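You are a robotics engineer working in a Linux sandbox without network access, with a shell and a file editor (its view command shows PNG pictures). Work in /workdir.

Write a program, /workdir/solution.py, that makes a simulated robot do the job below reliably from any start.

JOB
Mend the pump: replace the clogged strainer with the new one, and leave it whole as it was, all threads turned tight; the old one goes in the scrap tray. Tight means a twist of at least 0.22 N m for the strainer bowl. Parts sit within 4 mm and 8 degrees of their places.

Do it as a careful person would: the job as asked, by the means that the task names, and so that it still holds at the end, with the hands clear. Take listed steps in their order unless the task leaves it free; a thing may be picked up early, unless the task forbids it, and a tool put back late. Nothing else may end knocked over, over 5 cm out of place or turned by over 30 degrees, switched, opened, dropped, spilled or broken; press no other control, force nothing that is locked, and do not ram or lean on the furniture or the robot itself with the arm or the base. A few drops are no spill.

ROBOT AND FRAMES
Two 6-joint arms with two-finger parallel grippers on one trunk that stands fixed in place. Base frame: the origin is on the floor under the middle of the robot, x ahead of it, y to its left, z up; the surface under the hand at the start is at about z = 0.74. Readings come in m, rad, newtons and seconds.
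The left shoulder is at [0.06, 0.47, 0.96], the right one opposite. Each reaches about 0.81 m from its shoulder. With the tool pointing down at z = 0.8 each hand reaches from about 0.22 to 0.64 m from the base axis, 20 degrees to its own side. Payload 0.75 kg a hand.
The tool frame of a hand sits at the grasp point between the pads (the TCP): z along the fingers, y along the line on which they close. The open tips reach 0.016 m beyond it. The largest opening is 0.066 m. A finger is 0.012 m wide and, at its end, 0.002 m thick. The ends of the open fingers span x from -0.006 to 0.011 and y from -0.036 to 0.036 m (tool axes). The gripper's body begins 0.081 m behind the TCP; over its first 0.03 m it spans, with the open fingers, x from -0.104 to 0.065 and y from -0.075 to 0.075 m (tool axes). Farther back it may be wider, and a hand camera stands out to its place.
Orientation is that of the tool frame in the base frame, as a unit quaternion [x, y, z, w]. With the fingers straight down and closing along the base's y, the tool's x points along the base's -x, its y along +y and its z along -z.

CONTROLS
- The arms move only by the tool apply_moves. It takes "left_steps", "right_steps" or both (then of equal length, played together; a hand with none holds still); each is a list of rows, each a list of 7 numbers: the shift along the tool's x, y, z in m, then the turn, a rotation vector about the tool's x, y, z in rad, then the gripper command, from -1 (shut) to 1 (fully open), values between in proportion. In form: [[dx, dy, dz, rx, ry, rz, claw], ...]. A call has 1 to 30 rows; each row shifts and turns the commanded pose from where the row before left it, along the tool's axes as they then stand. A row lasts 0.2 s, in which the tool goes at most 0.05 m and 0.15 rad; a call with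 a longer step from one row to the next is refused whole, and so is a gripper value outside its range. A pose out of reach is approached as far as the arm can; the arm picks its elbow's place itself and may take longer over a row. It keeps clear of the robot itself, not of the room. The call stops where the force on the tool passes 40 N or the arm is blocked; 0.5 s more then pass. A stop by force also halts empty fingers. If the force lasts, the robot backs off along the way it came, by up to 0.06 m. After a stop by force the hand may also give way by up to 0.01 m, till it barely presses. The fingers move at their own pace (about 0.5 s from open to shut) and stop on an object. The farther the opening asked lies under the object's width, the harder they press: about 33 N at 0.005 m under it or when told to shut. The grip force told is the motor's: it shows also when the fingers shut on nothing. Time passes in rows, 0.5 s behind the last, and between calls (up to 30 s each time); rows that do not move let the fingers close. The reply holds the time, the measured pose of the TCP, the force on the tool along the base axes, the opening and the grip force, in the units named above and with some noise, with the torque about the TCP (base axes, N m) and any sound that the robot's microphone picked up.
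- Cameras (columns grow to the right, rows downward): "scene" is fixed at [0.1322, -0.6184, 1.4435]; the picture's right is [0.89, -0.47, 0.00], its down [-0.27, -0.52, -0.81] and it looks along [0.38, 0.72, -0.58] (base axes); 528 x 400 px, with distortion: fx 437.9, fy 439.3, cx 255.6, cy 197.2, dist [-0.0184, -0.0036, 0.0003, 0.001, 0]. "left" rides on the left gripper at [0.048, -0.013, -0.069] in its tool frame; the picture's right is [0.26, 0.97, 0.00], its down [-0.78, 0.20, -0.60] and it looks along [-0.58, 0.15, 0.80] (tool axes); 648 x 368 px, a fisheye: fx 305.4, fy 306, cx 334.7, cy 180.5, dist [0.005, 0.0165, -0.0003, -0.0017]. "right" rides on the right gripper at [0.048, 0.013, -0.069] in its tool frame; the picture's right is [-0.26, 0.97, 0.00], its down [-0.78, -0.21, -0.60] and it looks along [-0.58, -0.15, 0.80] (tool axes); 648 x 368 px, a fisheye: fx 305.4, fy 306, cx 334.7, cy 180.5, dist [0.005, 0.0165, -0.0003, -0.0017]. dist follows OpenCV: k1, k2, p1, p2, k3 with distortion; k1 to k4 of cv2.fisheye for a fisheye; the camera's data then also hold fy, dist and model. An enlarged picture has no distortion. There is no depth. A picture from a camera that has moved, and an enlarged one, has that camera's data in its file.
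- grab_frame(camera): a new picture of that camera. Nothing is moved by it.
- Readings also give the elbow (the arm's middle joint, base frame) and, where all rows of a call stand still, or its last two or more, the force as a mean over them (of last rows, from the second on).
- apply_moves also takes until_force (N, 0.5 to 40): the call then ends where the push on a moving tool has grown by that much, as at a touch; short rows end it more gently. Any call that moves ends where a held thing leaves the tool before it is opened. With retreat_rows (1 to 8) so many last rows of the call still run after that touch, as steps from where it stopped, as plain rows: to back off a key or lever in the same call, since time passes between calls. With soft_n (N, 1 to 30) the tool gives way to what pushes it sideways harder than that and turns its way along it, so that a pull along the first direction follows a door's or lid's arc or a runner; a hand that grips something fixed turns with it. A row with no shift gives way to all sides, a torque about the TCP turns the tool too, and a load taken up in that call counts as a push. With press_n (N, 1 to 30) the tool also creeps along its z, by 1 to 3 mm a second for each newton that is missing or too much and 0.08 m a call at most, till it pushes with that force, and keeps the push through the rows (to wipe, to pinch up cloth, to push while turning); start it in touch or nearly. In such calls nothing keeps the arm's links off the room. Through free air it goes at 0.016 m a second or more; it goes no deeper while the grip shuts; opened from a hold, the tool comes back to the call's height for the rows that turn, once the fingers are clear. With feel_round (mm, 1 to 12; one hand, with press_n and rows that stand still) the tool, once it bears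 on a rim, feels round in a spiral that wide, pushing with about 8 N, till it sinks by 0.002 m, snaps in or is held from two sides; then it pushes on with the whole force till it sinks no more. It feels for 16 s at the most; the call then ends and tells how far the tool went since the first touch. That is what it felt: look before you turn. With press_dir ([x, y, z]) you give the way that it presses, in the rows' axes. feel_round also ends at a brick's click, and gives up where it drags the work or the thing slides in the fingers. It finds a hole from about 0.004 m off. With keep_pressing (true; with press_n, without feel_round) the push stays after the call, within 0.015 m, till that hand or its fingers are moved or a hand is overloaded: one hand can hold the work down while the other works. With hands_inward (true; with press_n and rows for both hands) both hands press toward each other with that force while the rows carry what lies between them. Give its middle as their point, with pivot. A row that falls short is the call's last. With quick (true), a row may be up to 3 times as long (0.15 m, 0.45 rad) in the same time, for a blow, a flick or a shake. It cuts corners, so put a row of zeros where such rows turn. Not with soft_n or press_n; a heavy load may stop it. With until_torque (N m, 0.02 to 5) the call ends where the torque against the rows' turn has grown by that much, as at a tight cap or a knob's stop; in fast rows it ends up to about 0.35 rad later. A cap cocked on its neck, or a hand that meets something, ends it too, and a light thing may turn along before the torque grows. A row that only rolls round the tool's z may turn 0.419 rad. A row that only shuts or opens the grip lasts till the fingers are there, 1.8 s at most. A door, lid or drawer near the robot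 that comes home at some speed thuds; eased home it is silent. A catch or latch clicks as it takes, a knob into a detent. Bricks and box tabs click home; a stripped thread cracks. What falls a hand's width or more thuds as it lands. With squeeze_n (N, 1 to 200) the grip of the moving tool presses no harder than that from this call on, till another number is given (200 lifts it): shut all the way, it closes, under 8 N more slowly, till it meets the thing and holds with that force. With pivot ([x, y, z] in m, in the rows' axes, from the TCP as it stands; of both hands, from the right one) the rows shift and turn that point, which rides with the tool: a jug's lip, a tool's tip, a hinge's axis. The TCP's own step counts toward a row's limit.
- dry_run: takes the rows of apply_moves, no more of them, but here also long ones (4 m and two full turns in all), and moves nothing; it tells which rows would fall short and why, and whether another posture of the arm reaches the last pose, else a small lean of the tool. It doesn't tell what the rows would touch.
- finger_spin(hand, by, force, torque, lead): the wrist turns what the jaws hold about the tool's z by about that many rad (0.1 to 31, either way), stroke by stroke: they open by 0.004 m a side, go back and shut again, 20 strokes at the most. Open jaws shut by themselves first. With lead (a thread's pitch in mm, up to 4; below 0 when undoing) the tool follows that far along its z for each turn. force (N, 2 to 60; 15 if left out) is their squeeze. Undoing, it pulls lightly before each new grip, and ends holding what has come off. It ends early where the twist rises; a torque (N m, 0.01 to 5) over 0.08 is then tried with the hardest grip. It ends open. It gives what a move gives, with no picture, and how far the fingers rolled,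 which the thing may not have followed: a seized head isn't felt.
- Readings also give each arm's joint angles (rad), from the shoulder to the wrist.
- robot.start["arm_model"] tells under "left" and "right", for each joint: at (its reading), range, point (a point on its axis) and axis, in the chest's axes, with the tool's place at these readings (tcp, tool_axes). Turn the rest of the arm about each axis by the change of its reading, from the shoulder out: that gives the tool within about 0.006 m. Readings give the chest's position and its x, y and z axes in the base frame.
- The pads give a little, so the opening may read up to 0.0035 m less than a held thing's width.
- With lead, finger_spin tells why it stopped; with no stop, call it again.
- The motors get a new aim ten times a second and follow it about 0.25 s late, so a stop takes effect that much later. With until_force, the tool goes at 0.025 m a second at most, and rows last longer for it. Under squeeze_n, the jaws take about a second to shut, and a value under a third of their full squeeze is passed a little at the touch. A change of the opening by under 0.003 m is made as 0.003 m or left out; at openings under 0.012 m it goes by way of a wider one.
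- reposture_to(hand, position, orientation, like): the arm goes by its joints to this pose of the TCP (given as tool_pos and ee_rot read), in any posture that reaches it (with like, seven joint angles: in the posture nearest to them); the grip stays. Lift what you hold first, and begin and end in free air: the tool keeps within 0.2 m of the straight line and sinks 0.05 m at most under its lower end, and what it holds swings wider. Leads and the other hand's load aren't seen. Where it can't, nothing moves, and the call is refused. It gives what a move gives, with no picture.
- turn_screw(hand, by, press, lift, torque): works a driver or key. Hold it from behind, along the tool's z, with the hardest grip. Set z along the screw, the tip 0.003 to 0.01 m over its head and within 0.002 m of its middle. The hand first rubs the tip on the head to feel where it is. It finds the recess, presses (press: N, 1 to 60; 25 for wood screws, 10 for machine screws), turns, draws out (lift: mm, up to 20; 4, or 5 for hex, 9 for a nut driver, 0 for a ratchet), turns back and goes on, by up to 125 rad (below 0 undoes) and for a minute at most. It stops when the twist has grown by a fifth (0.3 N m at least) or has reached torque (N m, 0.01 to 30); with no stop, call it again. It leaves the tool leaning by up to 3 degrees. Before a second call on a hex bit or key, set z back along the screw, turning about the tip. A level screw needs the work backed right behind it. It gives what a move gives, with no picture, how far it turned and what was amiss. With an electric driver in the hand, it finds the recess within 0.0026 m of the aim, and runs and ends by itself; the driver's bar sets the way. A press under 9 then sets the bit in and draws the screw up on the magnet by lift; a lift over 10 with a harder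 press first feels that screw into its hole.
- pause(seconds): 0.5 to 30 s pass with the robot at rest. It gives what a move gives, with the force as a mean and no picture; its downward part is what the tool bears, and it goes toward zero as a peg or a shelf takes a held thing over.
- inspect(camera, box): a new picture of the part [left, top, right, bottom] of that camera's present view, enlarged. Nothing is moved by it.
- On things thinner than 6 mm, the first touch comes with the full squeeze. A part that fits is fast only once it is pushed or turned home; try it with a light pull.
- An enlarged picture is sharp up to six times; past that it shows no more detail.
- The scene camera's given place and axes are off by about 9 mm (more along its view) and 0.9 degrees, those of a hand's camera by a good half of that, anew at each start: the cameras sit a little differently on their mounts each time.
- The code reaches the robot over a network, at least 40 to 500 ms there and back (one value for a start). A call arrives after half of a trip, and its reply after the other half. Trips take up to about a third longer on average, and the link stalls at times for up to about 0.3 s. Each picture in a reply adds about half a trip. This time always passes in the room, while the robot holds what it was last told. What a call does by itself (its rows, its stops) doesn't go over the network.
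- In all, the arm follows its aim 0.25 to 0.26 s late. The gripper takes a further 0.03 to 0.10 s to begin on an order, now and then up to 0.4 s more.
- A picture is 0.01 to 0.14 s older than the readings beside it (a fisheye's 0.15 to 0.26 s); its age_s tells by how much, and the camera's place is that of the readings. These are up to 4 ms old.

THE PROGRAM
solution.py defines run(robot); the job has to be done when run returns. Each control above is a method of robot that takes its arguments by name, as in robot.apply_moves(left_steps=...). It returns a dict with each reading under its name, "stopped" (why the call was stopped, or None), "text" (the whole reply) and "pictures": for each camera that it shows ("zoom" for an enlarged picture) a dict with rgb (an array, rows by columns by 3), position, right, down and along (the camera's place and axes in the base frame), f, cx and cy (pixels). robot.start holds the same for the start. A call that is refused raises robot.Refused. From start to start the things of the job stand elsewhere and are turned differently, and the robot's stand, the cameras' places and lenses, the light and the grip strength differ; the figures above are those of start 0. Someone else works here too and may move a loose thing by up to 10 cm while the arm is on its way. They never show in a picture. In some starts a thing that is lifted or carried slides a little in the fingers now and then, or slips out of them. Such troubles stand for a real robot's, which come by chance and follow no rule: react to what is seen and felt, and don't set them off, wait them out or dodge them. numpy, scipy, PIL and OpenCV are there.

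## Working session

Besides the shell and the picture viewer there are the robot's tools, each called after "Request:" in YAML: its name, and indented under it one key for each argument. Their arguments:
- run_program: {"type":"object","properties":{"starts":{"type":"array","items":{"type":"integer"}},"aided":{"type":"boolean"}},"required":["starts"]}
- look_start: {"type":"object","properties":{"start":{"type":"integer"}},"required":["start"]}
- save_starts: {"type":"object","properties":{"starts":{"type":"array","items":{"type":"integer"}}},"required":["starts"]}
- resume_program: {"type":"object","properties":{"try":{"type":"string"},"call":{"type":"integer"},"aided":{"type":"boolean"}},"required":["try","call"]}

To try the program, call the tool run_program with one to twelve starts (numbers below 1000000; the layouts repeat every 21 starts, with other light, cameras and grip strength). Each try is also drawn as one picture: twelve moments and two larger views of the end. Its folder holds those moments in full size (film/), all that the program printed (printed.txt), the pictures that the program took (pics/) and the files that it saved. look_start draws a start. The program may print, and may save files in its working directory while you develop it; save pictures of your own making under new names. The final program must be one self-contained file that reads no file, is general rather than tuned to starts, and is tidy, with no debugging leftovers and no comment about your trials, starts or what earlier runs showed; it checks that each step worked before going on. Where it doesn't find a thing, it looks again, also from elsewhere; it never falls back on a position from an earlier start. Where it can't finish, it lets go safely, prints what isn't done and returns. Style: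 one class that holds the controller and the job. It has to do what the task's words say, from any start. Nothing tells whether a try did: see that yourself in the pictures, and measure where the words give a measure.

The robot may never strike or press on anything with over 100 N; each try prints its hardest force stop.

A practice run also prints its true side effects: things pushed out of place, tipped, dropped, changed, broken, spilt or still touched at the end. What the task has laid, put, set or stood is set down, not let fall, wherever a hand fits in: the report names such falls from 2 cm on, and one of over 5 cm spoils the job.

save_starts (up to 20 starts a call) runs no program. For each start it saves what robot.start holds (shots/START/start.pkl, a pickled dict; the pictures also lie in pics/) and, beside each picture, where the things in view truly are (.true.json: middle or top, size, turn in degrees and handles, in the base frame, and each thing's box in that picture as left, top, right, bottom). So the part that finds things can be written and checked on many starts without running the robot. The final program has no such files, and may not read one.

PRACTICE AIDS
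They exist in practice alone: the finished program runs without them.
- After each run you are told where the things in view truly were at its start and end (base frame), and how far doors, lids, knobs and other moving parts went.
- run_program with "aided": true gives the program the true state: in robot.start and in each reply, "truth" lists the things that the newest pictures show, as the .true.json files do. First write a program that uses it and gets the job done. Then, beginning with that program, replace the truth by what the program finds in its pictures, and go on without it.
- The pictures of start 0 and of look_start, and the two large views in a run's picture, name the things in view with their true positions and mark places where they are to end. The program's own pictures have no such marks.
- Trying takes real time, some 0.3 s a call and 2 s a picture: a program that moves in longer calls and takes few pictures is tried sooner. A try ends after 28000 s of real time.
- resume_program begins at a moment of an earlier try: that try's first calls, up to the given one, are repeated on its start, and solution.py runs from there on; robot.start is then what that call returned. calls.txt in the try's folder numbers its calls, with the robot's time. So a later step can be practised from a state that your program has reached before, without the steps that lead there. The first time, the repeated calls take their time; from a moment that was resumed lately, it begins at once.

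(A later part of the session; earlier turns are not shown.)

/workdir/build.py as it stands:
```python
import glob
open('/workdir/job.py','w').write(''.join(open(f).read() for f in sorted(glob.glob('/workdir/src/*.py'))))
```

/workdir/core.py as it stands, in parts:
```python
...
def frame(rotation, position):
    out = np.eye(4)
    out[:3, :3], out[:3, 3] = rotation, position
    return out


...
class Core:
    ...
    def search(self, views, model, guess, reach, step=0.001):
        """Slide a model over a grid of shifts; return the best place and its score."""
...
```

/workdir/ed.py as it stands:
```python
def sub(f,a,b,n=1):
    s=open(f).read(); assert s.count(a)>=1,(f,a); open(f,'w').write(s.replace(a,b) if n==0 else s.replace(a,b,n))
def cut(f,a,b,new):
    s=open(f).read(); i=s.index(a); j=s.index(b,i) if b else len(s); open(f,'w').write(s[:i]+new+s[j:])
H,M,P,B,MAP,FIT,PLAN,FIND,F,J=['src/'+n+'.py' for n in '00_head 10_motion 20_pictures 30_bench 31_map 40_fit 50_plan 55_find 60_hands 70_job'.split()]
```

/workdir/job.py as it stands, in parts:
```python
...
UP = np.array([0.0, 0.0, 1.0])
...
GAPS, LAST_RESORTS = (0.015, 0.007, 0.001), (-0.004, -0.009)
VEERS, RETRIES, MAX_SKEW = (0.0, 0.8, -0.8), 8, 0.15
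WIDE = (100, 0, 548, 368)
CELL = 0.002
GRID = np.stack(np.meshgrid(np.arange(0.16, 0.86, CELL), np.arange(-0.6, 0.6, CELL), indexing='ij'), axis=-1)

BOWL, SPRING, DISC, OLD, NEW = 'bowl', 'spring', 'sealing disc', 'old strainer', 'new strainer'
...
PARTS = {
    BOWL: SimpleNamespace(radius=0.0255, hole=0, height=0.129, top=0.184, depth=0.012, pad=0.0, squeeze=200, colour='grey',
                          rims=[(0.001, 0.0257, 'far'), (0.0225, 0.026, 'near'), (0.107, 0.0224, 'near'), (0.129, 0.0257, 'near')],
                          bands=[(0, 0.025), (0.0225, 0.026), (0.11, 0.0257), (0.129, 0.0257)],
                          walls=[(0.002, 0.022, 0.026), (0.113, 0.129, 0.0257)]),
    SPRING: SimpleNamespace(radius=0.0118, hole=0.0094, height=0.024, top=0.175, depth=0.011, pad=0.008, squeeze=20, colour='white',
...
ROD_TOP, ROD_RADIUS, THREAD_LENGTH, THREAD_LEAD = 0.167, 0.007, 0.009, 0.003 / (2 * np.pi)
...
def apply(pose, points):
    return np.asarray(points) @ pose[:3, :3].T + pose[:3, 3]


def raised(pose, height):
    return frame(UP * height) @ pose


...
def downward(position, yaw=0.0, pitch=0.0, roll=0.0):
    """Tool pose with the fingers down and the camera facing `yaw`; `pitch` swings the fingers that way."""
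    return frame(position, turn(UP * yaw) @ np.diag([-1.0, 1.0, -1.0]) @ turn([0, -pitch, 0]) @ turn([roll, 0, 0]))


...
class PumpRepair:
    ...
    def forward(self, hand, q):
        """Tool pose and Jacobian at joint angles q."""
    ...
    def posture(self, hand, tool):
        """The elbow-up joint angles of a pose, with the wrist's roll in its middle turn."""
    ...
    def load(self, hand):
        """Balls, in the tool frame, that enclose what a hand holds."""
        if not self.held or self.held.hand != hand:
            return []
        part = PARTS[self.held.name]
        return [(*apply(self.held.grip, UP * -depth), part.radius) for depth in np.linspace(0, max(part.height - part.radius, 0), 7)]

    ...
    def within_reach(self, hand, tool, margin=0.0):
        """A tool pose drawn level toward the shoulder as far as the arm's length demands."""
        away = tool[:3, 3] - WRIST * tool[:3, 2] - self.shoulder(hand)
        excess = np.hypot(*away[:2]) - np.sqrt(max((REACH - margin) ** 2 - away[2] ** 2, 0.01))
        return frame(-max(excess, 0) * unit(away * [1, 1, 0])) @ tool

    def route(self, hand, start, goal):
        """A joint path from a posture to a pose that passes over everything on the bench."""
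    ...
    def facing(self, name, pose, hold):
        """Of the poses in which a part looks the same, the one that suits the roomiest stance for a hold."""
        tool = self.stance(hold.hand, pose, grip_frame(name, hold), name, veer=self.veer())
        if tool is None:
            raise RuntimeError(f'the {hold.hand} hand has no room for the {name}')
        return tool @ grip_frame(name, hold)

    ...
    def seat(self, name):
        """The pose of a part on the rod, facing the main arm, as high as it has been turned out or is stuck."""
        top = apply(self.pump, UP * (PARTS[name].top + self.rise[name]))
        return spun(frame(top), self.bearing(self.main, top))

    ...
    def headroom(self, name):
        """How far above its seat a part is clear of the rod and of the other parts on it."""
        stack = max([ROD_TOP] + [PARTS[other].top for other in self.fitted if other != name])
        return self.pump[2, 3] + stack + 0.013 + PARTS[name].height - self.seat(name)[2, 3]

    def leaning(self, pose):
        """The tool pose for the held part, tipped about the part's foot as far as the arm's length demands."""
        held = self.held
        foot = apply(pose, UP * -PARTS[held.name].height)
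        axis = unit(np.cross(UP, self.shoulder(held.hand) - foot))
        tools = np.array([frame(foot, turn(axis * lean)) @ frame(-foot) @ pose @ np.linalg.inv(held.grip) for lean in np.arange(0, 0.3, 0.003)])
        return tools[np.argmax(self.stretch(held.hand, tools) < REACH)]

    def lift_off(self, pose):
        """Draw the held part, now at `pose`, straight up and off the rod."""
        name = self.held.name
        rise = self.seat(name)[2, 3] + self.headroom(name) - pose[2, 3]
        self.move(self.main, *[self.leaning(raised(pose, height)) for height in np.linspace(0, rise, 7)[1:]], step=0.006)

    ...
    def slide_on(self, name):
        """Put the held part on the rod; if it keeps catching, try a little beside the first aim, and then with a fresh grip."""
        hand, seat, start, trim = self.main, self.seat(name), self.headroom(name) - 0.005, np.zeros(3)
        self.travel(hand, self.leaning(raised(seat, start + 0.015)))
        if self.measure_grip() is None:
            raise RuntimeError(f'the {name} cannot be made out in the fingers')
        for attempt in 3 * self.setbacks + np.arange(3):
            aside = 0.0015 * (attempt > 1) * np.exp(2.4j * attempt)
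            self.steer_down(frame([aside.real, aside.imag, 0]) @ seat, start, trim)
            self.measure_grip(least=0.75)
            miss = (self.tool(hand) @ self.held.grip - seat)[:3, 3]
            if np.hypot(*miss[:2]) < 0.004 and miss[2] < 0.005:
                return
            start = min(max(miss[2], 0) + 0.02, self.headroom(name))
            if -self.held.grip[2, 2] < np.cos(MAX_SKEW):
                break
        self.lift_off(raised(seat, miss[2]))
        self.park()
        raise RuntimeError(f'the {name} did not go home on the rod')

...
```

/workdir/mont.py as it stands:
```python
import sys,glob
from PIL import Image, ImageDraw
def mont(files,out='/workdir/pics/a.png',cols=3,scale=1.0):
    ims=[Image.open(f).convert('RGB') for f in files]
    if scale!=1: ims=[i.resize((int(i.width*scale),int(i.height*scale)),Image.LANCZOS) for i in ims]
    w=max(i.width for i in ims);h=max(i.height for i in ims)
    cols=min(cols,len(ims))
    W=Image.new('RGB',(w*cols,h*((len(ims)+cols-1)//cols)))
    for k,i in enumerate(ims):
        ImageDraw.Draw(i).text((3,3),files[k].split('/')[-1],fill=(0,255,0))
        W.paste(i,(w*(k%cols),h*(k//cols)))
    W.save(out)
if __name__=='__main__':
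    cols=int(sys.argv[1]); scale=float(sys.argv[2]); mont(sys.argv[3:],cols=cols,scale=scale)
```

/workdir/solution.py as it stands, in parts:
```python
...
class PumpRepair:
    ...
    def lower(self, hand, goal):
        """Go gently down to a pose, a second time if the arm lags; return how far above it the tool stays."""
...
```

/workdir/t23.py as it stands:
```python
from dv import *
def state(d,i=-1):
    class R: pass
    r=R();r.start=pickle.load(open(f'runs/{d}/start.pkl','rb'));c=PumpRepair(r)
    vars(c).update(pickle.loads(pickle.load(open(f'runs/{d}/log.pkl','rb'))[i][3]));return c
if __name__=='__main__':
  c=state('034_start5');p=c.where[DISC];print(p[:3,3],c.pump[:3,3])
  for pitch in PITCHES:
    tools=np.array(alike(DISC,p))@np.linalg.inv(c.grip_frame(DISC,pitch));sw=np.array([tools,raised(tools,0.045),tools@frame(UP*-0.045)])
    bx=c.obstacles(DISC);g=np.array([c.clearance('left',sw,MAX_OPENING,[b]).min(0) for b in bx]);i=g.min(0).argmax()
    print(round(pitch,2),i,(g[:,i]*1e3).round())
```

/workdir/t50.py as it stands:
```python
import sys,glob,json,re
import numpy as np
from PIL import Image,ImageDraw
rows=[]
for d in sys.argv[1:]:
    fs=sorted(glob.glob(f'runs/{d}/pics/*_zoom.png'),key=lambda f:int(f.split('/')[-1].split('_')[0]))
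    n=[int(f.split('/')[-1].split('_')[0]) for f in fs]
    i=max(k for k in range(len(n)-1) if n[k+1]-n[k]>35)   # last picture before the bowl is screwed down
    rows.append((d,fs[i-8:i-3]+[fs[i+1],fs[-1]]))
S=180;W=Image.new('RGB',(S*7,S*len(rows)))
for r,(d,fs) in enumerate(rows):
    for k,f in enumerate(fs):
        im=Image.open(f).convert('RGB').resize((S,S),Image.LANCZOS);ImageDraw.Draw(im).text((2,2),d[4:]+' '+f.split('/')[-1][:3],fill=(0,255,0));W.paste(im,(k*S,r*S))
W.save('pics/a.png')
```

Request:
run_program:
  starts: [82]
  aided: true

```text
start 82: the program ran to its end; ended at 444 s after 160 calls; force stops 0; side effects: none; picture: runs/069_start82/film.png
truly, at the start (base frame, m): new strainer middle [0.332, 0.069, 0.775], turned 169.0 degrees; sealing disc middle [0.42, 0.1, 0.885], turned -90.0 degrees; strainer bowl middle [0.42, 0.1, 0.86], turned -90.0 degrees; clogged strainer middle [0.42, 0.1, 0.844], turned -90.0 degrees; scrap top [0.498, -0.266, 0.744], turned -87.0 degrees; paint feed pump middle [0.497, 0.215, 0.835], turned -90.0 degrees
truly, at the end (base frame, m): new strainer middle [0.332, 0.069, 0.775], turned 169.0 degrees; sealing disc middle [0.42, 0.1, 0.885], turned -90.0 degrees; spring middle [0.42, 0.1, 0.903], turned -90.0 degrees; strainer bowl middle [0.375, 0.217, 0.804], turned -22.0 degrees; clogged strainer middle [0.42, 0.1, 0.844], turned -90.0 degrees; scrap top [0.498, -0.266, 0.744], turned -87.0 degrees
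    fit#0 bowl q=0.89 c=0.97 d=[0.8 0.8 0.3] [-0. -0.] true[ 7.2 -0.   0.3] tilt 0
  S 139 rows 30 foot [-0.6  0.2 62. ] lean [ 0.1 -0.1] F [10.4, -11.2, 2.2] op 0.066
  S 140 rows 25 foot [-1.  -0.8 65. ] lean [-0.2  0.2] F [-0.8, 1.0, -1.4] op 0.066
  S 141 rows 1 foot [-1.3 -0.5 64.7] lean [-0.1  0.2] F [6.1, -7.3, 2.3] op 0.0499
  S 142 rows 10 foot [-1.9 -1.3 65.1] lean [0.1 0.1] F [-0.9, 0.4, -1.5] op 0.0499
  S 143 rows 10 foot [-0.8 -1.6 65.1] lean [0.  0.1] F [-1.1, 1.7, -5.8] op 0.0499
  S 144 rows 10 foot [-0.1  0.4 65.5] lean [ 0. -0.] F [-2.2, 2.8, -3.5] op 0.0499
  S 145 rows 7 foot [-0.2  0.7 72.3] lean [-0.  -0.1] F [4.9, -4.4, -0.5] op 0.0499
  S 146 rows 27 foot [ -0.4   1.7 184.6] lean [-0.6  0.3] F [14.3, -14.5, 7.6] op 0.0499
  S 147 rows 30 foot [-46.1  80.1 112.3] lean [-0.1  0.1] F [1.4, -2.5, 4.3] op 0.0499
  S 148 rows 14 foot [-47.2 112.3  45.1] lean [-0.  0.] F [4.9, -5.4, 0.7] op 0.0499
    fit#1 bowl q=0.97 c=0.96 d=[-1.7  0.4 -2.2] [-0.9  0.2] true[ 5.6  1.  -0.5] tilt 1
  S 153 rows 7 foot [-47.7 115.5  12.2] lean [0.  0.1] F [-2.7, 2.3, -2.2] op 0.0499
  S 154 rows 8 foot [-47.7 115.7  -0.9] lean [-0.  -0.1] F [-3.7, 3.9, -3.8] op 0.0499
  S 155 rows 1 foot [-48.2 116.1   1.2] lean [ 0.6 -0.9] F [0.1, -0.5, -0.7] op 0.066
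  S 156 rows 10 foot [-49.1 115.9  45.8] lean [ 0.6 -0.9] F [1.4, -0.6, -1.2] op 0.066
    fit#2 bowl q=0.77 c=0.97 d=[-2.3 -1.1 -0.4] [-0. -0.] true[ 6.5 -0.4 -0.1] tilt 0
  S 159 rows 30 foot [-117.9  319.6  211.5] lean [ 0.1 -0.2] F [9.4, -3.4, 4.1] op 0.066
  S 160 rows 14 foot [-178.9  364.5  243.3] lean [ 0.  -0.1] F [2.9, -0.7, 0.9] op 0.066
```

```bash
cd /workdir && cp job.py solution.py
```

```text
(no output)
```

```bash
cd /workdir && sed -n 138,151p runs/068_start82/calls.txt && cat > dev_look.py <<'E'
def run(robot):
    s=robot.start
    print({k:s[k] for k in ('time_s','left_tool_pos','left_contact_force','left_opening','stopped')})
    print([l for l in s['text'].split('\n') if any(w in l.lower() for w in ('sound','heard','thud','click'))])
    for cam,box in (('left',[100,0,548,368]),('right',[420,0,648,200]),('scene',[120,60,360,300])):
        r=robot.inspect(camera=cam,box=box)
        print(cam,[(t['name'],t['centre'],t['tilt']) for t in r['truth'] if t['name'] in('spring','strainer bowl','sealing disc')])
E
cp dev_look.py solution.py
```

```text
138 380.1 s apply_moves
139 381.1 s apply_moves
140 387.8 s apply_moves
141 393.4 s apply_moves
142 394.9 s apply_moves
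143 397.4 s apply_moves
144 400.0 s apply_moves
145 402.6 s apply_moves
146 404.6 s apply_moves
147 410.7 s apply_moves
148 417.3 s apply_moves
149 420.7 s apply_moves
150 421.8 s pause
151 421.9 s inspect
```

Request:
resume_program:
  try: "068_start82"
  call: 147
  aided: true

```text
start 82: the program ran to its end; ended at 411 s after 3 calls; force stops 0; side effects: fp bowl is still touched; picture: runs/070_start82/film.png
truly, at the start (base frame, m): new strainer middle [0.332, 0.069, 0.775], turned 169.0 degrees; sealing disc middle [0.42, 0.1, 0.885], turned -90.0 degrees; strainer bowl middle [0.42, 0.1, 0.86], turned -90.0 degrees; clogged strainer middle [0.42, 0.1, 0.844], turned -90.0 degrees; scrap top [0.498, -0.266, 0.744], turned -87.0 degrees; paint feed pump middle [0.497, 0.215, 0.835], turned -90.0 degrees
truly, at the end (base frame, m): new strainer middle [0.332, 0.069, 0.775], turned 169.0 degrees; sealing disc middle [0.421, 0.1, 0.885], turned -96.0 degrees; spring middle [0.421, 0.1, 0.903], turned -96.0 degrees; strainer bowl middle [0.421, 0.103, 0.979], turned -65.0 degrees; clogged strainer middle [0.42, 0.1, 0.844], turned -90.0 degrees; scrap top [0.498, -0.266, 0.744], turned -87.0 degrees; paint feed pump middle [0.497, 0.215, 0.835], turned -90.0 degrees; pump leaflet middle [0.679, -0.175, 0.873], turned -90.0 degrees
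{'time_s': 410.7, 'left_tool_pos': [0.4208, 0.105, 1.0426], 'left_contact_force': [-2.1, 2.5, -2.4], 'left_opening': 0.0505, 'stopped': None}
[]
left [('sealing disc', [0.421, 0.1, 0.885], 0), ('spring', [0.421, 0.1, 0.903], 0), ('strainer bowl', [0.421, 0.103, 0.979], 4)]
right [('sealing disc', [0.421, 0.1, 0.885], 0), ('strainer bowl', [0.421, 0.103, 0.979], 4)]
scene [('sealing disc', [0.421, 0.1, 0.885], 0), ('spring', [0.421, 0.1, 0.903], 0), ('strainer bowl', [0.421, 0.103, 0.979], 4)]
```

Request:
resume_program:
  try: "068_start82"
  call: 148
  aided: true

```text
start 82: the program ran to its end; ended at 418 s after 3 calls; force stops 0; side effects: fp bowl is still touched; picture: runs/071_start82/film.png
truly, at the start (base frame, m): new strainer middle [0.332, 0.069, 0.775], turned 169.0 degrees; sealing disc middle [0.42, 0.1, 0.885], turned -90.0 degrees; strainer bowl middle [0.42, 0.1, 0.86], turned -90.0 degrees; clogged strainer middle [0.42, 0.1, 0.844], turned -90.0 degrees; scrap top [0.498, -0.266, 0.744], turned -87.0 degrees; paint feed pump middle [0.497, 0.215, 0.835], turned -90.0 degrees
truly, at the end (base frame, m): new strainer middle [0.332, 0.069, 0.775], turned 169.0 degrees; sealing disc middle [0.421, 0.1, 0.885], turned -96.0 degrees; spring middle [0.313, 0.264, 0.752], turned -115.0 degrees; strainer bowl middle [0.378, 0.183, 0.905], turned -44.0 degrees; clogged strainer middle [0.42, 0.1, 0.844], turned -90.0 degrees; scrap top [0.498, -0.266, 0.744], turned -87.0 degrees; paint feed pump middle [0.497, 0.215, 0.835], turned -90.0 degrees
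{'time_s': 417.3, 'left_tool_pos': [0.3786, 0.1851, 0.9693], 'left_contact_force': [1.5, -1.7, 5.0], 'left_opening': 0.0505, 'stopped': None}
[]
left [('sealing disc', [0.421, 0.1, 0.885], 0), ('spring', [0.313, 0.264, 0.752], 0), ('strainer bowl', [0.378, 0.183, 0.905], 4)]
right [('sealing disc', [0.421, 0.1, 0.885], 0), ('spring', [0.313, 0.264, 0.752], 0), ('strainer bowl', [0.378, 0.183, 0.905], 4)]
scene [('sealing disc', [0.421, 0.1, 0.885], 0), ('spring', [0.313, 0.264, 0.752], 0), ('strainer bowl', [0.378, 0.183, 0.905], 4)]
```

```bash
cd /workdir && cp job.py solution.py
```

```text
(no output)
```

```bash
cd /workdir && cat > e3.py <<'E'
from ed import *
sub(H,"VEERS, RETRIES, MAX_SKEW = (0.0, 0.8, -0.8), 8, 0.15\n",
"VEERS, RETRIES, MAX_SKEW = (0.0, 0.8, -0.8), 8, 0.15\n# How far a carried part may have slid down in the fingers unseen.\nMAX_SLIDE = 0.022\n")
sub(F,"rise = self.seat(name)[2, 3] + self.headroom(name) - pose[2, 3]","rise = self.seat(name)[2, 3] + self.headroom(name) + MAX_SLIDE - pose[2, 3]")
sub(F,"self.leaning(raised(seat, start + 0.015))","self.leaning(raised(seat, self.headroom(name) + MAX_SLIDE))")
E
python3 e3.py && python3 build.py && diff job_068.py job.py; cat > t51.py <<'E'
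from t23 import *
import glob
for d in sorted(glob.glob('runs/057_start*')):
    d=d[5:];log=pickle.load(open(f'runs/{d}/log.pkl','rb'))
    out=[]
    for i,e in enumerate(log):
        if e[2].startswith('slide_on'):
            c=state(d,i);n=c.held.name;h=c.main;c.rise[n]=THREAD_LENGTH*(n==BOWL)
            pose=raised(c.seat(n),c.headroom(n)+MAX_SLIDE);T=c.leaning(pose);q=c.posture(h,T)
            lean=np.degrees(np.arccos((T@c.held.grip)[2,2]))
            q0=c.posture(h,downward([0.33,0.3,0.74+0.045+PARTS[n].height]))
            path=c.route(h,q0,T);tools=np.array([c.forward(h,x)[0] for x in path])
            foot=np.array([apply(np.linalg.inv(c.pump)@t@c.held.grip,UP*-PARTS[n].height) for t in tools]);near=np.hypot(*foot[:,:2].T)<PARTS[n].radius+0.015
            out.append(f'{n[:4]} lean {lean:.0f} bend {max(x[4] for x in path):.2f} low {foot[near,2].min()*1e3:.0f}')
    print(d,c.pump[:2,3],' | '.join(out))
E
python3 t51.py
```

```text
41a42,43
> # How far a carried part may have slid down in the fingers unseen.
> MAX_SLIDE = 0.022
1176c1178
<         rise = self.seat(name)[2, 3] + self.headroom(name) - pose[2, 3]
---
>         rise = self.seat(name)[2, 3] + self.headroom(name) + MAX_SLIDE - pose[2, 3]
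1252c1254
<         self.travel(hand, self.leaning(raised(seat, start + 0.015)))
---
>         self.travel(hand, self.leaning(raised(seat, self.headroom(name) + MAX_SLIDE)))
057_start46 [0.42 0.1 ] new  lean 0 bend 1.66 low 202 | seal lean nan bend 1.52 low 202 | spri lean 0 bend 1.55 low 202 | bowl lean 2 bend 1.84 low 210
057_start47 [0.41 0.2 ] new  lean 0 bend 1.48 low 202 | seal lean 0 bend 1.35 low 202 | spri lean 0 bend 1.37 low 202 | bowl lean 0 bend 1.69 low 210
057_start48 [0.37 0.15] new  lean 0 bend 1.51 low 202 | seal lean 0 bend 1.36 low 202 | spri lean 0 bend 1.36 low 166 | bowl lean 0 bend 1.70 low 210
057_start50 [0.5  0.16] new  lean 2 bend 1.73 low 202 | seal lean 0 bend 1.63 low 202 | spri lean nan bend 1.63 low 202 | bowl lean 7 bend 1.75 low 210
057_start51 [0.41 0.2 ] new  lean 0 bend 1.47 low 202 | seal lean 0 bend 1.35 low 202 | spri lean nan bend 1.37 low 202 | bowl lean 0 bend 1.70 low 210/workdir/t51.py:10: RuntimeWarning: invalid value encountered in arccos
  lean=np.degrees(np.arccos((T@c.held.grip)[2,2]))
Traceback (most recent call last):
  File "/workdir/t51.py", line 11, in <module>
    q0=c.posture(h,downward([0.33,0.3,0.74+0.045+PARTS[n].height]))
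  File "/workdir/job.py", line 214, in posture
    q = self.inverse(hand, tool, [-bearing, 0.4, 1.2, 0.0, 1.3, roll])
  File "/workdir/job.py", line 208, in inverse
    raise RuntimeError(f'the {hand} hand cannot reach {tool[:3, 3].round(3)}')
RuntimeError: the right hand cannot reach [0.33 0.3  0.85]
```

```bash
cd /workdir && cat > t51.py <<'E'
from t23 import *
import glob,re
res={}
for d in sorted(glob.glob('runs/05[5-7]_start*')+glob.glob('runs/066_start*')):
    d=d[5:]
    try: log=pickle.load(open(f'runs/{d}/log.pkl','rb'))
    except Exception: continue
    for i,e in enumerate(log):
        if not e[2].startswith(('slide_on','put')): continue
        c=state(d,i);n=c.held.name;h=c.held.hand
        if h!=c.main: continue
        here=c.command[h]
        if e[2].startswith('slide_on'):
            c.rise[n]=THREAD_LENGTH*(n==BOWL);T=c.leaning(raised(c.seat(n),c.headroom(n)+MAX_SLIDE));kind='on'
        else:
            if np.linalg.norm((here@c.held.grip)[:2,3]-c.pump[:2,3])>0.03 or c.held.hold.pitch: continue
            here=c.leaning(raised(c.seat(n),c.headroom(n)+MAX_SLIDE));kind='off'
            spot=frame(eval(re.search(r'\[.*\]',e[2]).group()));spot=c.facing(n,spot,c.held.hold)
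            T=c.within_reach(h,raised(spot,0.045)@np.linalg.inv(c.held.grip))
        try: path=c.route(h,c.posture(h,here),T)
        except RuntimeError as x: print(d,e[2],x);continue
        path=np.vstack([np.linspace(a,b,5) for a,b in zip(path,path[1:])])
        tools=np.array([c.forward(h,x)[0] for x in path])
        foot=np.array([apply(np.linalg.inv(c.pump)@t@c.held.grip,UP*-PARTS[n].height) for t in tools]);near=np.hypot(*foot[:,:2].T)<PARTS[n].radius+0.013
        res.setdefault((kind,n),[]).append((foot[near,2].min()*1e3-(175 if n==BOWL else 167),path[:,4].max()))
for k,v in res.items(): v=np.array(v);print(k,len(v),'clear mm',np.sort(v[:,0])[:6].round(),'max bend %.2f'%v[:,1].max())
E
python3 t51.py
```

```text
('off', 'bowl') 36 clear mm [35. 35. 35. 35. 35. 35.] max bend 1.88
('off', 'spring') 36 clear mm [35. 35. 35. 35. 35. 35.] max bend 1.70
('off', 'sealing disc') 34 clear mm [35. 35. 35. 35. 35. 35.] max bend 1.69
('off', 'old strainer') 34 clear mm [33. 34. 35. 35. 35. 35.] max bend 1.74
('on', 'new strainer') 34 clear mm [32. 35. 35. 35. 35. 35.] max bend 1.74
('on', 'sealing disc') 35 clear mm [25. 35. 35. 35. 35. 35.] max bend 1.68
('on', 'spring') 33 clear mm [24. 32. 35. 35. 35. 35.] max bend 1.72
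('on', 'bowl') 33 clear mm [35. 35. 35. 35. 35. 35.] max bend 1.91
```

```bash
cd /workdir && cp job.py solution.py && cp job.py job_072.py
```

```text
(no output)
```

Request:
run_program:
  starts: [92,93,94,95,96,97,98,99,100,101,102,103]
  aided: false

```text
start 92: the program ran to its end; ended at 1151 s after 465 calls; force stops 0; side effects: none; picture: runs/072_start92/film.png
truly, at the start (base frame, m): new strainer middle [0.456, 0.084, 0.775], turned 35.0 degrees; sealing disc middle [0.509, 0.156, 0.885], turned -45.0 degrees; strainer bowl middle [0.509, 0.156, 0.86], turned -45.0 degrees; clogged strainer middle [0.509, 0.156, 0.844], turned -45.0 degrees; scrap top [0.637, -0.122, 0.744], turned -12.0 degrees; paint feed pump middle [0.482, 0.291, 0.835], turned -45.0 degrees
truly, at the end (base frame, m): new strainer middle [0.51, 0.156, 0.844], turned 77.0 degrees; sealing disc middle [0.51, 0.156, 0.885], turned -51.0 degrees; strainer bowl middle [0.509, 0.156, 0.86], turned 17.0 degrees; clogged strainer middle [0.61, -0.137, 0.779], turned -32.0 degrees; scrap top [0.637, -0.122, 0.744], turned -12.0 degrees; paint feed pump middle [0.482, 0.291, 0.835], turned -45.0 degrees
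The bowl is tight with 0.43 N m and stands 0.6 mm over its seat.
The pump is mended and the old strainer is in the scrap tray.

start 93: the program ran to its end; ended at 1496 s after 545 calls; force stops 0; side effects: none; picture: runs/072_start93/film.png
truly, at the start (base frame, m): new strainer middle [0.36, -0.03, 0.775], turned -42.0 degrees; sealing disc middle [0.42, 0.2, 0.885], turned -90.0 degrees; strainer bowl middle [0.42, 0.2, 0.86], turned -90.0 degrees; clogged strainer middle [0.42, 0.2, 0.844], turned -90.0 degrees; scrap top [0.426, -0.199, 0.744], turned -87.0 degrees; paint feed pump middle [0.497, 0.315, 0.835], turned -90.0 degrees; scrap tray middle [0.426, -0.199, 0.755], turned -87.0 degrees
truly, at the end (base frame, m): new strainer middle [0.42, 0.2, 0.844], turned -20.0 degrees; sealing disc middle [0.421, 0.2, 0.885], turned 12.0 degrees; strainer bowl middle [0.42, 0.2, 0.86], turned 40.0 degrees; clogged strainer middle [0.427, -0.207, 0.779], turned -145.0 degrees; scrap top [0.426, -0.199, 0.744], turned -87.0 degrees; paint feed pump middle [0.497, 0.315, 0.835], turned -90.0 degrees
Setback: the bowl slipped out of the fingers.
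The bowl is tight with 0.50 N m and stands 0.3 mm over its seat.
The pump is mended and the old strainer is in the scrap tray.

start 94: the program ran to its end; ended at 1062 s after 422 calls; force stops 0; side effects: none; picture: runs/072_start94/film.png
truly, at the start (base frame, m): new strainer middle [0.278, 0.182, 0.775], turned -89.0 degrees; sealing disc middle [0.368, 0.226, 0.885], turned -45.0 degrees; strainer bowl middle [0.368, 0.226, 0.86], turned -45.0 degrees; clogged strainer middle [0.368, 0.226, 0.844], turned -45.0 degrees; scrap top [0.485, 0.003, 0.744], turned -40.0 degrees; paint feed pump middle [0.341, 0.362, 0.835], turned -45.0 degrees
truly, at the end (base frame, m): new strainer middle [0.369, 0.226, 0.844], turned -85.0 degrees; sealing disc middle [0.368, 0.226, 0.885], turned -45.0 degrees; strainer bowl middle [0.368, 0.226, 0.86], turned 21.0 degrees; clogged strainer middle [0.475, 0.016, 0.779], turned -58.0 degrees; scrap top [0.485, 0.003, 0.744], turned -40.0 degrees; paint feed pump middle [0.341, 0.362, 0.835], turned -45.0 degrees
The bowl is tight with 0.45 N m and stands 0.3 mm over its seat.
The pump is mended and the old strainer is in the scrap tray.

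start 95: the program ran to its end; ended at 1181 s after 486 calls; force stops 0; side effects: none; picture: runs/072_start95/film.png
truly, at the start (base frame, m): new strainer middle [0.432, -0.154, 0.775], turned 164.0 degrees; sealing disc middle [0.37, -0.05, 0.885], turned -90.0 degrees; strainer bowl middle [0.37, -0.05, 0.86], turned -90.0 degrees; clogged strainer middle [0.37, -0.05, 0.844], turned -90.0 degrees; scrap top [0.327, -0.365, 0.744], turned -111.0 degrees; paint feed pump middle [0.447, 0.065, 0.835], turned -90.0 degrees; scrap tray middle [0.327, -0.365, 0.755], turned -111.0 degrees; pump leaflet middle [0.628, -0.325, 0.873], turned -92.0 degrees
truly, at the end (base frame, m): new strainer middle [0.37, -0.049, 0.844], turned -149.0 degrees; sealing disc middle [0.37, -0.049, 0.885], turned -161.0 degrees; strainer bowl middle [0.37, -0.05, 0.86], turned -27.0 degrees; clogged strainer middle [0.332, -0.366, 0.779], turned -123.0 degrees; scrap top [0.327, -0.365, 0.744], turned -111.0 degrees; scrap tray middle [0.327, -0.365, 0.755], turned -111.0 degrees
Setback: the sealing disc is not where it should be.
The bowl is tight with 0.45 N m and stands 0.3 mm over its seat.
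The pump is mended and the old strainer is in the scrap tray.

start 96: the program ran to its end; ended at 1441 s after 558 calls; force stops 0; side effects: none; picture: runs/072_start96/film.png
truly, at the start (base frame, m): new strainer middle [0.436, 0.014, 0.775], turned 100.0 degrees; sealing disc middle [0.47, 0.15, 0.885], turned -90.0 degrees; strainer bowl middle [0.47, 0.15, 0.86], turned -90.0 degrees; clogged strainer middle [0.47, 0.15, 0.844], turned -90.0 degrees; scrap top [0.422, -0.226, 0.744], turned -103.0 degrees; paint feed pump middle [0.547, 0.265, 0.835], turned -90.0 degrees; scrap tray middle [0.422, -0.226, 0.755], turned -103.0 degrees
truly, at the end (base frame, m): new strainer middle [0.471, 0.15, 0.844], turned 94.0 degrees; sealing disc middle [0.471, 0.149, 0.885], turned -88.0 degrees; strainer bowl middle [0.47, 0.15, 0.86], turned -20.0 degrees; clogged strainer middle [0.417, -0.233, 0.779], turned -140.0 degrees; scrap top [0.422, -0.226, 0.744], turned -103.0 degrees
Setback: the spring is not where it should be.
The bowl is tight with 0.46 N m and stands 1.0 mm over its seat.
The pump is mended and the old strainer is in the scrap tray.

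start 97: the program ran to its end; ended at 1137 s after 468 calls; force stops 0; side effects: none; picture: runs/072_start97/film.png
truly, at the start (base frame, m): new strainer middle [0.51, 0.038, 0.775], turned -177.0 degrees; sealing disc middle [0.42, 0.3, 0.885], turned -90.0 degrees; strainer bowl middle [0.42, 0.3, 0.86], turned -90.0 degrees; clogged strainer middle [0.42, 0.3, 0.844], turned -90.0 degrees; scrap top [0.349, -0.077, 0.744], turned -60.0 degrees; scrap tray middle [0.349, -0.077, 0.755], turned -60.0 degrees; paint feed pump middle [0.497, 0.415, 0.835], turned -90.0 degrees
truly, at the end (base frame, m): new strainer middle [0.421, 0.3, 0.844], turned -160.0 degrees; sealing disc middle [0.421, 0.3, 0.885], turned -86.0 degrees; spring middle [0.42, 0.3, 0.903], turned -87.0 degrees; strainer bowl middle [0.42, 0.3, 0.86], turned -53.0 degrees; clogged strainer middle [0.351, -0.081, 0.779], turned -137.0 degrees; scrap top [0.349, -0.077, 0.744], turned -60.0 degrees; paint feed pump middle [0.497, 0.415, 0.835], turned -90.0 degrees
The bowl is tight with 0.47 N m and stands 0.2 mm over its seat.
The pump is mended and the old strainer is in the scrap tray.

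start 98: the program ran to its end; ended at 1337 s after 462 calls; force stops 0; side effects: none; picture: runs/072_start98/film.png
truly, at the start (base frame, m): new strainer middle [0.347, 0.026, 0.775], turned 44.0 degrees; sealing disc middle [0.47, 0.15, 0.885], turned -90.0 degrees; strainer bowl middle [0.47, 0.15, 0.86], turned -90.0 degrees; clogged strainer middle [0.47, 0.15, 0.844], turned -90.0 degrees; scrap top [0.492, -0.194, 0.744], turned -67.0 degrees; paint feed pump middle [0.547, 0.265, 0.835], turned -90.0 degrees; scrap tray middle [0.492, -0.194, 0.755], turned -67.0 degrees
truly, at the end (base frame, m): new strainer middle [0.47, 0.149, 0.844], turned 67.0 degrees; sealing disc middle [0.47, 0.149, 0.885], turned -79.0 degrees; strainer bowl middle [0.47, 0.15, 0.86], turned -38.0 degrees; clogged strainer middle [0.488, -0.185, 0.779], turned 179.0 degrees; scrap top [0.492, -0.194, 0.744], turned -67.0 degrees
The bowl is tight with 0.42 N m and stands 0.3 mm over its seat.
The pump is mended and the old strainer is in the scrap tray.

start 99: the program ran to its end; ended at 1394 s after 480 calls; force stops 0; side effects: none; picture: runs/072_start99/film.png
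truly, at the start (base frame, m): new strainer middle [0.573, -0.126, 0.775], turned -29.0 degrees; strainer bowl middle [0.47, 0.15, 0.86], turned -90.0 degrees; clogged strainer middle [0.47, 0.15, 0.844], turned -90.0 degrees; scrap top [0.378, -0.167, 0.744], turned -55.0 degrees; scrap tray middle [0.378, -0.167, 0.755], turned -55.0 degrees
truly, at the end (base frame, m): new strainer middle [0.47, 0.15, 0.844], turned 13.0 degrees; strainer bowl middle [0.47, 0.15, 0.86], turned -12.0 degrees; clogged strainer middle [0.376, -0.167, 0.779], turned -126.0 degrees; scrap top [0.378, -0.167, 0.744], turned -55.0 degrees
The bowl is tight with 0.44 N m and stands 0.6 mm over its seat.
The pump is mended and the old strainer is in the scrap tray.

start 100: the program ran to its end; ended at 1207 s after 481 calls; force stops 0; side effects: none; picture: runs/072_start100/film.png
truly, at the start (base frame, m): new strainer middle [0.54, 0.097, 0.775], turned -144.0 degrees; sealing disc middle [0.42, 0.2, 0.885], turned -90.0 degrees; strainer bowl middle [0.42, 0.2, 0.86], turned -90.0 degrees; clogged strainer middle [0.42, 0.2, 0.844], turned -90.0 degrees; scrap top [0.338, -0.158, 0.744], turned -111.0 degrees; scrap tray middle [0.338, -0.158, 0.755], turned -111.0 degrees; paint feed pump middle [0.497, 0.315, 0.835], turned -90.0 degrees
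truly, at the end (base frame, m): new strainer middle [0.42, 0.2, 0.844], turned 122.0 degrees; sealing disc middle [0.42, 0.201, 0.885], turned -88.0 degrees; strainer bowl middle [0.42, 0.2, 0.86], turned -26.0 degrees; clogged strainer middle [0.336, -0.152, 0.779], turned -121.0 degrees; scrap top [0.338, -0.158, 0.744], turned -111.0 degrees; paint feed pump middle [0.497, 0.315, 0.835], turned -90.0 degrees
The bowl is tight with 0.42 N m and stands -0.8 mm over its seat.
The pump is mended and the old strainer is in the scrap tray.

start 101: the program ran to its end; ended at 1194 s after 486 calls; force stops 0; side effects: none; picture: runs/072_start101/film.png
truly, at the start (base frame, m): new strainer middle [0.477, 0.028, 0.775], turned 127.0 degrees; sealing disc middle [0.438, 0.156, 0.885], turned -45.0 degrees; strainer bowl middle [0.438, 0.156, 0.86], turned -45.0 degrees; clogged strainer middle [0.438, 0.156, 0.844], turned -45.0 degrees; scrap top [0.625, -0.144, 0.744], turned -75.0 degrees; paint feed pump middle [0.412, 0.291, 0.835], turned -45.0 degrees
truly, at the end (base frame, m): new strainer middle [0.438, 0.156, 0.844], turned 128.0 degrees; sealing disc middle [0.439, 0.155, 0.885], turned -48.0 degrees; strainer bowl middle [0.438, 0.156, 0.86], turned 26.0 degrees; clogged strainer middle [0.624, -0.159, 0.779], turned -97.0 degrees; scrap top [0.625, -0.144, 0.744], turned -75.0 degrees; paint feed pump middle [0.412, 0.291, 0.835], turned -45.0 degrees
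The bowl is tight with 0.44 N m and stands 0.2 mm over its seat.
The pump is mended and the old strainer is in the scrap tray.

start 102: the program ran to its end; ended at 1411 s after 545 calls; force stops 0; side effects: none; picture: runs/072_start102/film.png
truly, at the start (base frame, m): new strainer middle [0.495, 0.013, 0.775], turned 131.0 degrees; sealing disc middle [0.47, 0.15, 0.885], turned -90.0 degrees; strainer bowl middle [0.47, 0.15, 0.86], turned -90.0 degrees; clogged strainer middle [0.47, 0.15, 0.844], turned -90.0 degrees; scrap top [0.522, -0.173, 0.744], turned -85.0 degrees; paint feed pump middle [0.547, 0.265, 0.835], turned -90.0 degrees; scrap tray middle [0.522, -0.173, 0.755], turned -85.0 degrees
truly, at the end (base frame, m): new strainer middle [0.47, 0.149, 0.844], turned 159.0 degrees; sealing disc middle [0.47, 0.15, 0.885], turned -95.0 degrees; strainer bowl middle [0.47, 0.15, 0.86], turned -32.0 degrees; clogged strainer middle [0.518, -0.16, 0.779], turned -140.0 degrees; scrap top [0.522, -0.173, 0.744], turned -85.0 degrees
Setback: the spring slipped out of the fingers.
The bowl is tight with 0.44 N m and stands 0.3 mm over its seat.
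The pump is mended and the old strainer is in the scrap tray.

start 103: the program ran to its end; ended at 1173 s after 451 calls; force stops 0; side effects: none; picture: runs/072_start103/film.png
truly, at the start (base frame, m): new strainer middle [0.332, 0.069, 0.775], turned 169.0 degrees; sealing disc middle [0.42, 0.1, 0.885], turned -90.0 degrees; strainer bowl middle [0.42, 0.1, 0.86], turned -90.0 degrees; clogged strainer middle [0.42, 0.1, 0.844], turned -90.0 degrees; scrap top [0.498, -0.266, 0.744], turned -87.0 degrees; paint feed pump middle [0.497, 0.215, 0.835], turned -90.0 degrees; scrap tray middle [0.498, -0.266, 0.755], turned -87.0 degrees
truly, at the end (base frame, m): new strainer middle [0.42, 0.101, 0.844], turned 153.0 degrees; strainer bowl middle [0.42, 0.1, 0.86], turned -24.0 degrees; clogged strainer middle [0.497, -0.265, 0.779], turned -145.0 degrees; scrap top [0.498, -0.266, 0.744], turned -87.0 degrees
The bowl is tight with 0.47 N m and stands 0.7 mm over its seat.
The pump is mended and the old strainer is in the scrap tray.
```

```bash
cd /workdir && cmp solution.py job_072.py && python3 t50.py 072_start{92,93,94,95,96,97} && cp pics/a.png pics/b.png && python3 t50.py 072_start{98,99,100,101,102,103}
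```

```text
(no output)
```

View /workdir/pics/b.png

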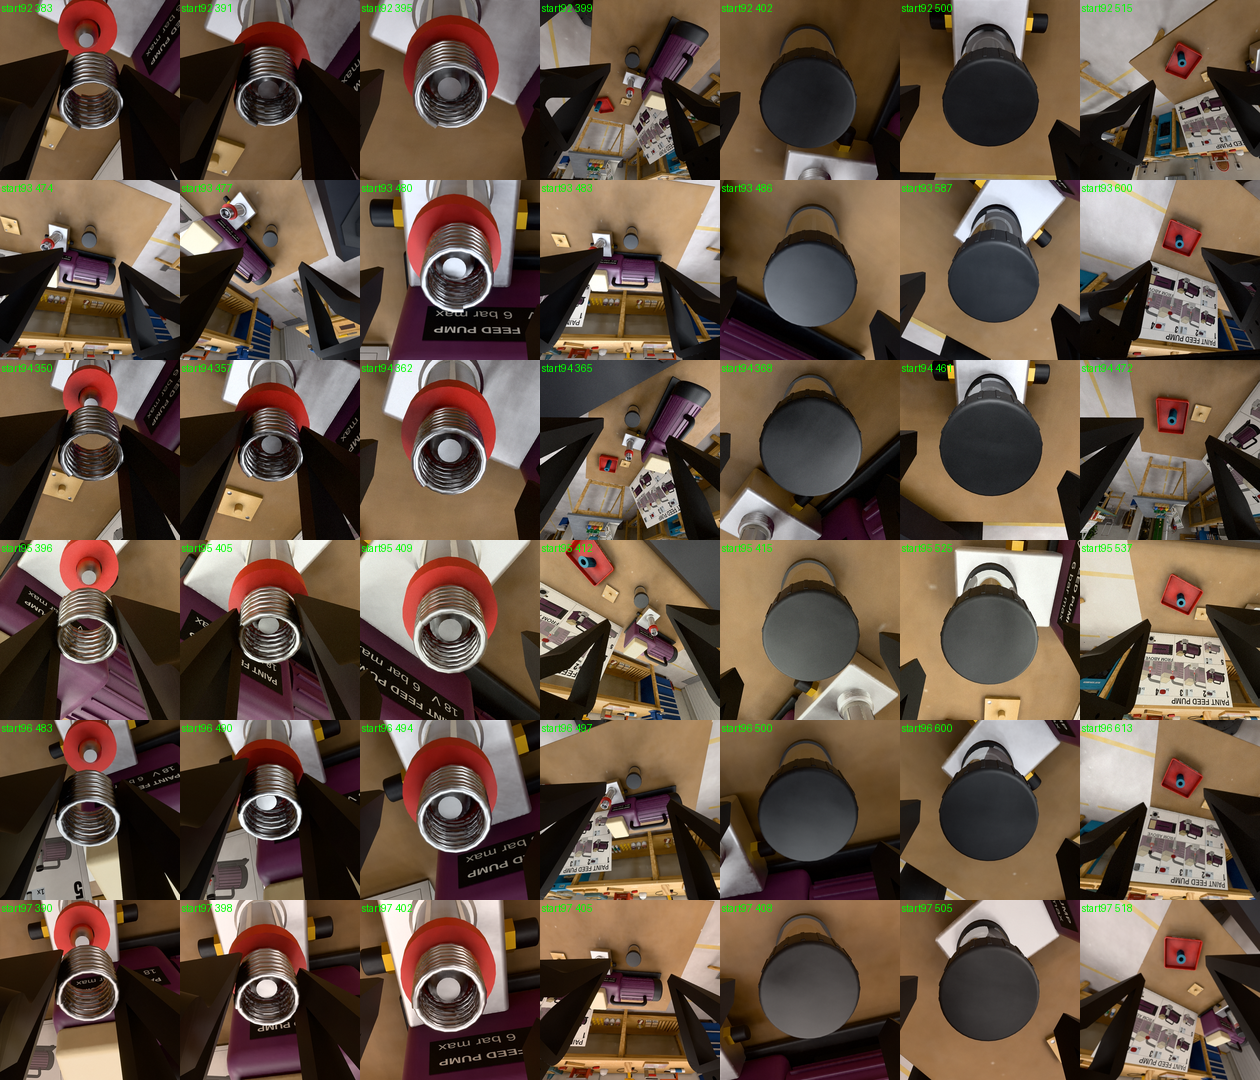

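View /workdir/pics/a.png

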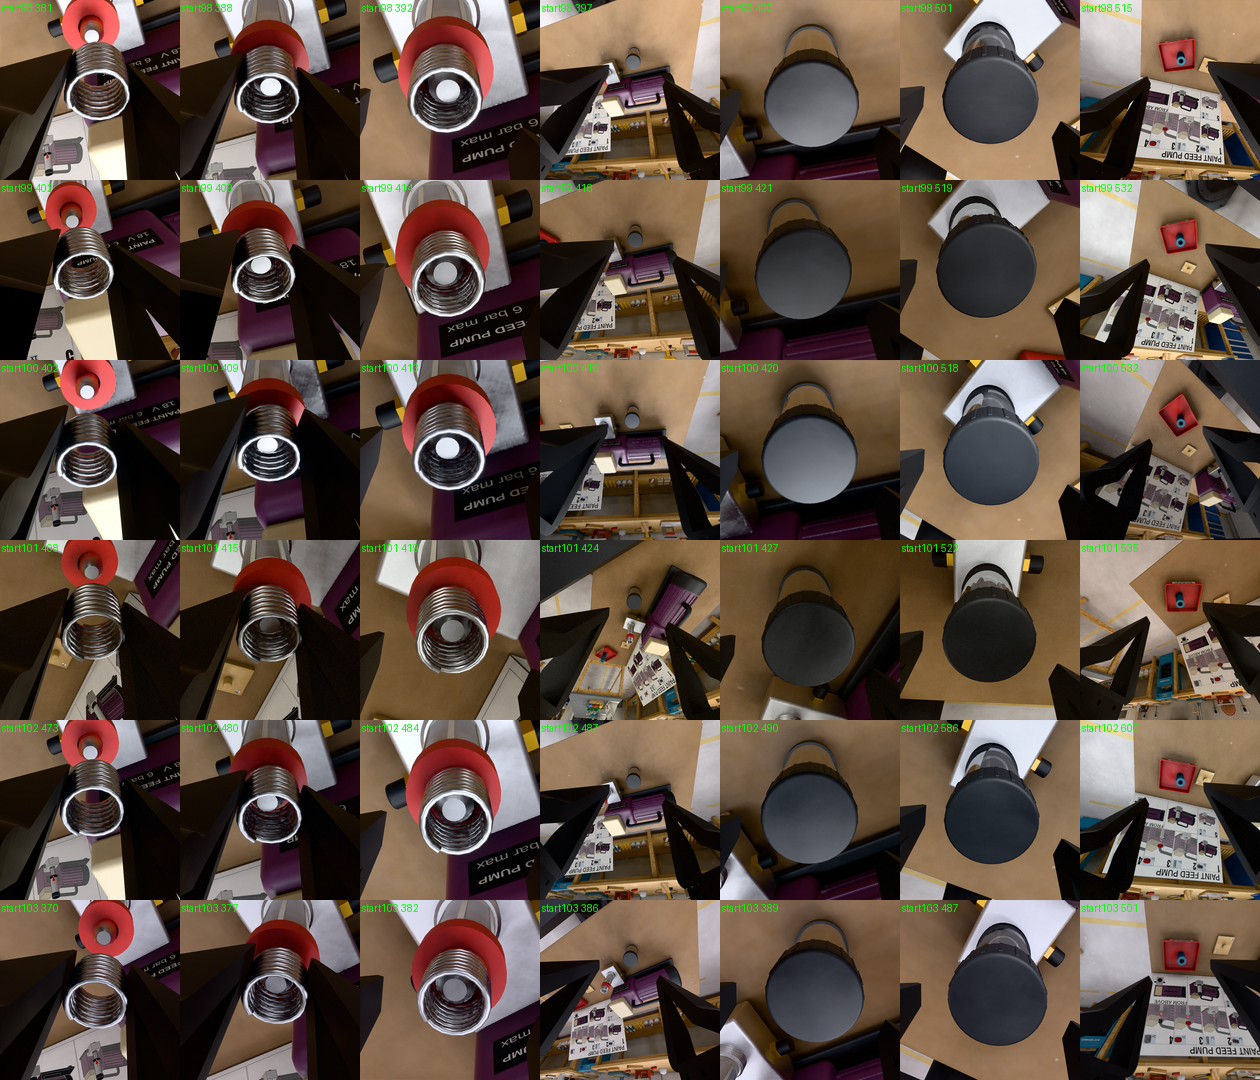

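```bash
cd /workdir && cat > t52.py <<'E'
import sys,glob
from mont import mont
d=sys.argv[1];fs=sorted(glob.glob(f'runs/{d}/pics/*_zoom.png'),key=lambda f:int(f.split('/')[-1].split('_')[0]))[24:-7]
mont(fs,out=sys.argv[2],cols=10,scale=0.195)
E
python3 t52.py 072_start95 pics/b.png; python3 t52.py 072_start96 pics/a.png
```

```text
(no output)
```

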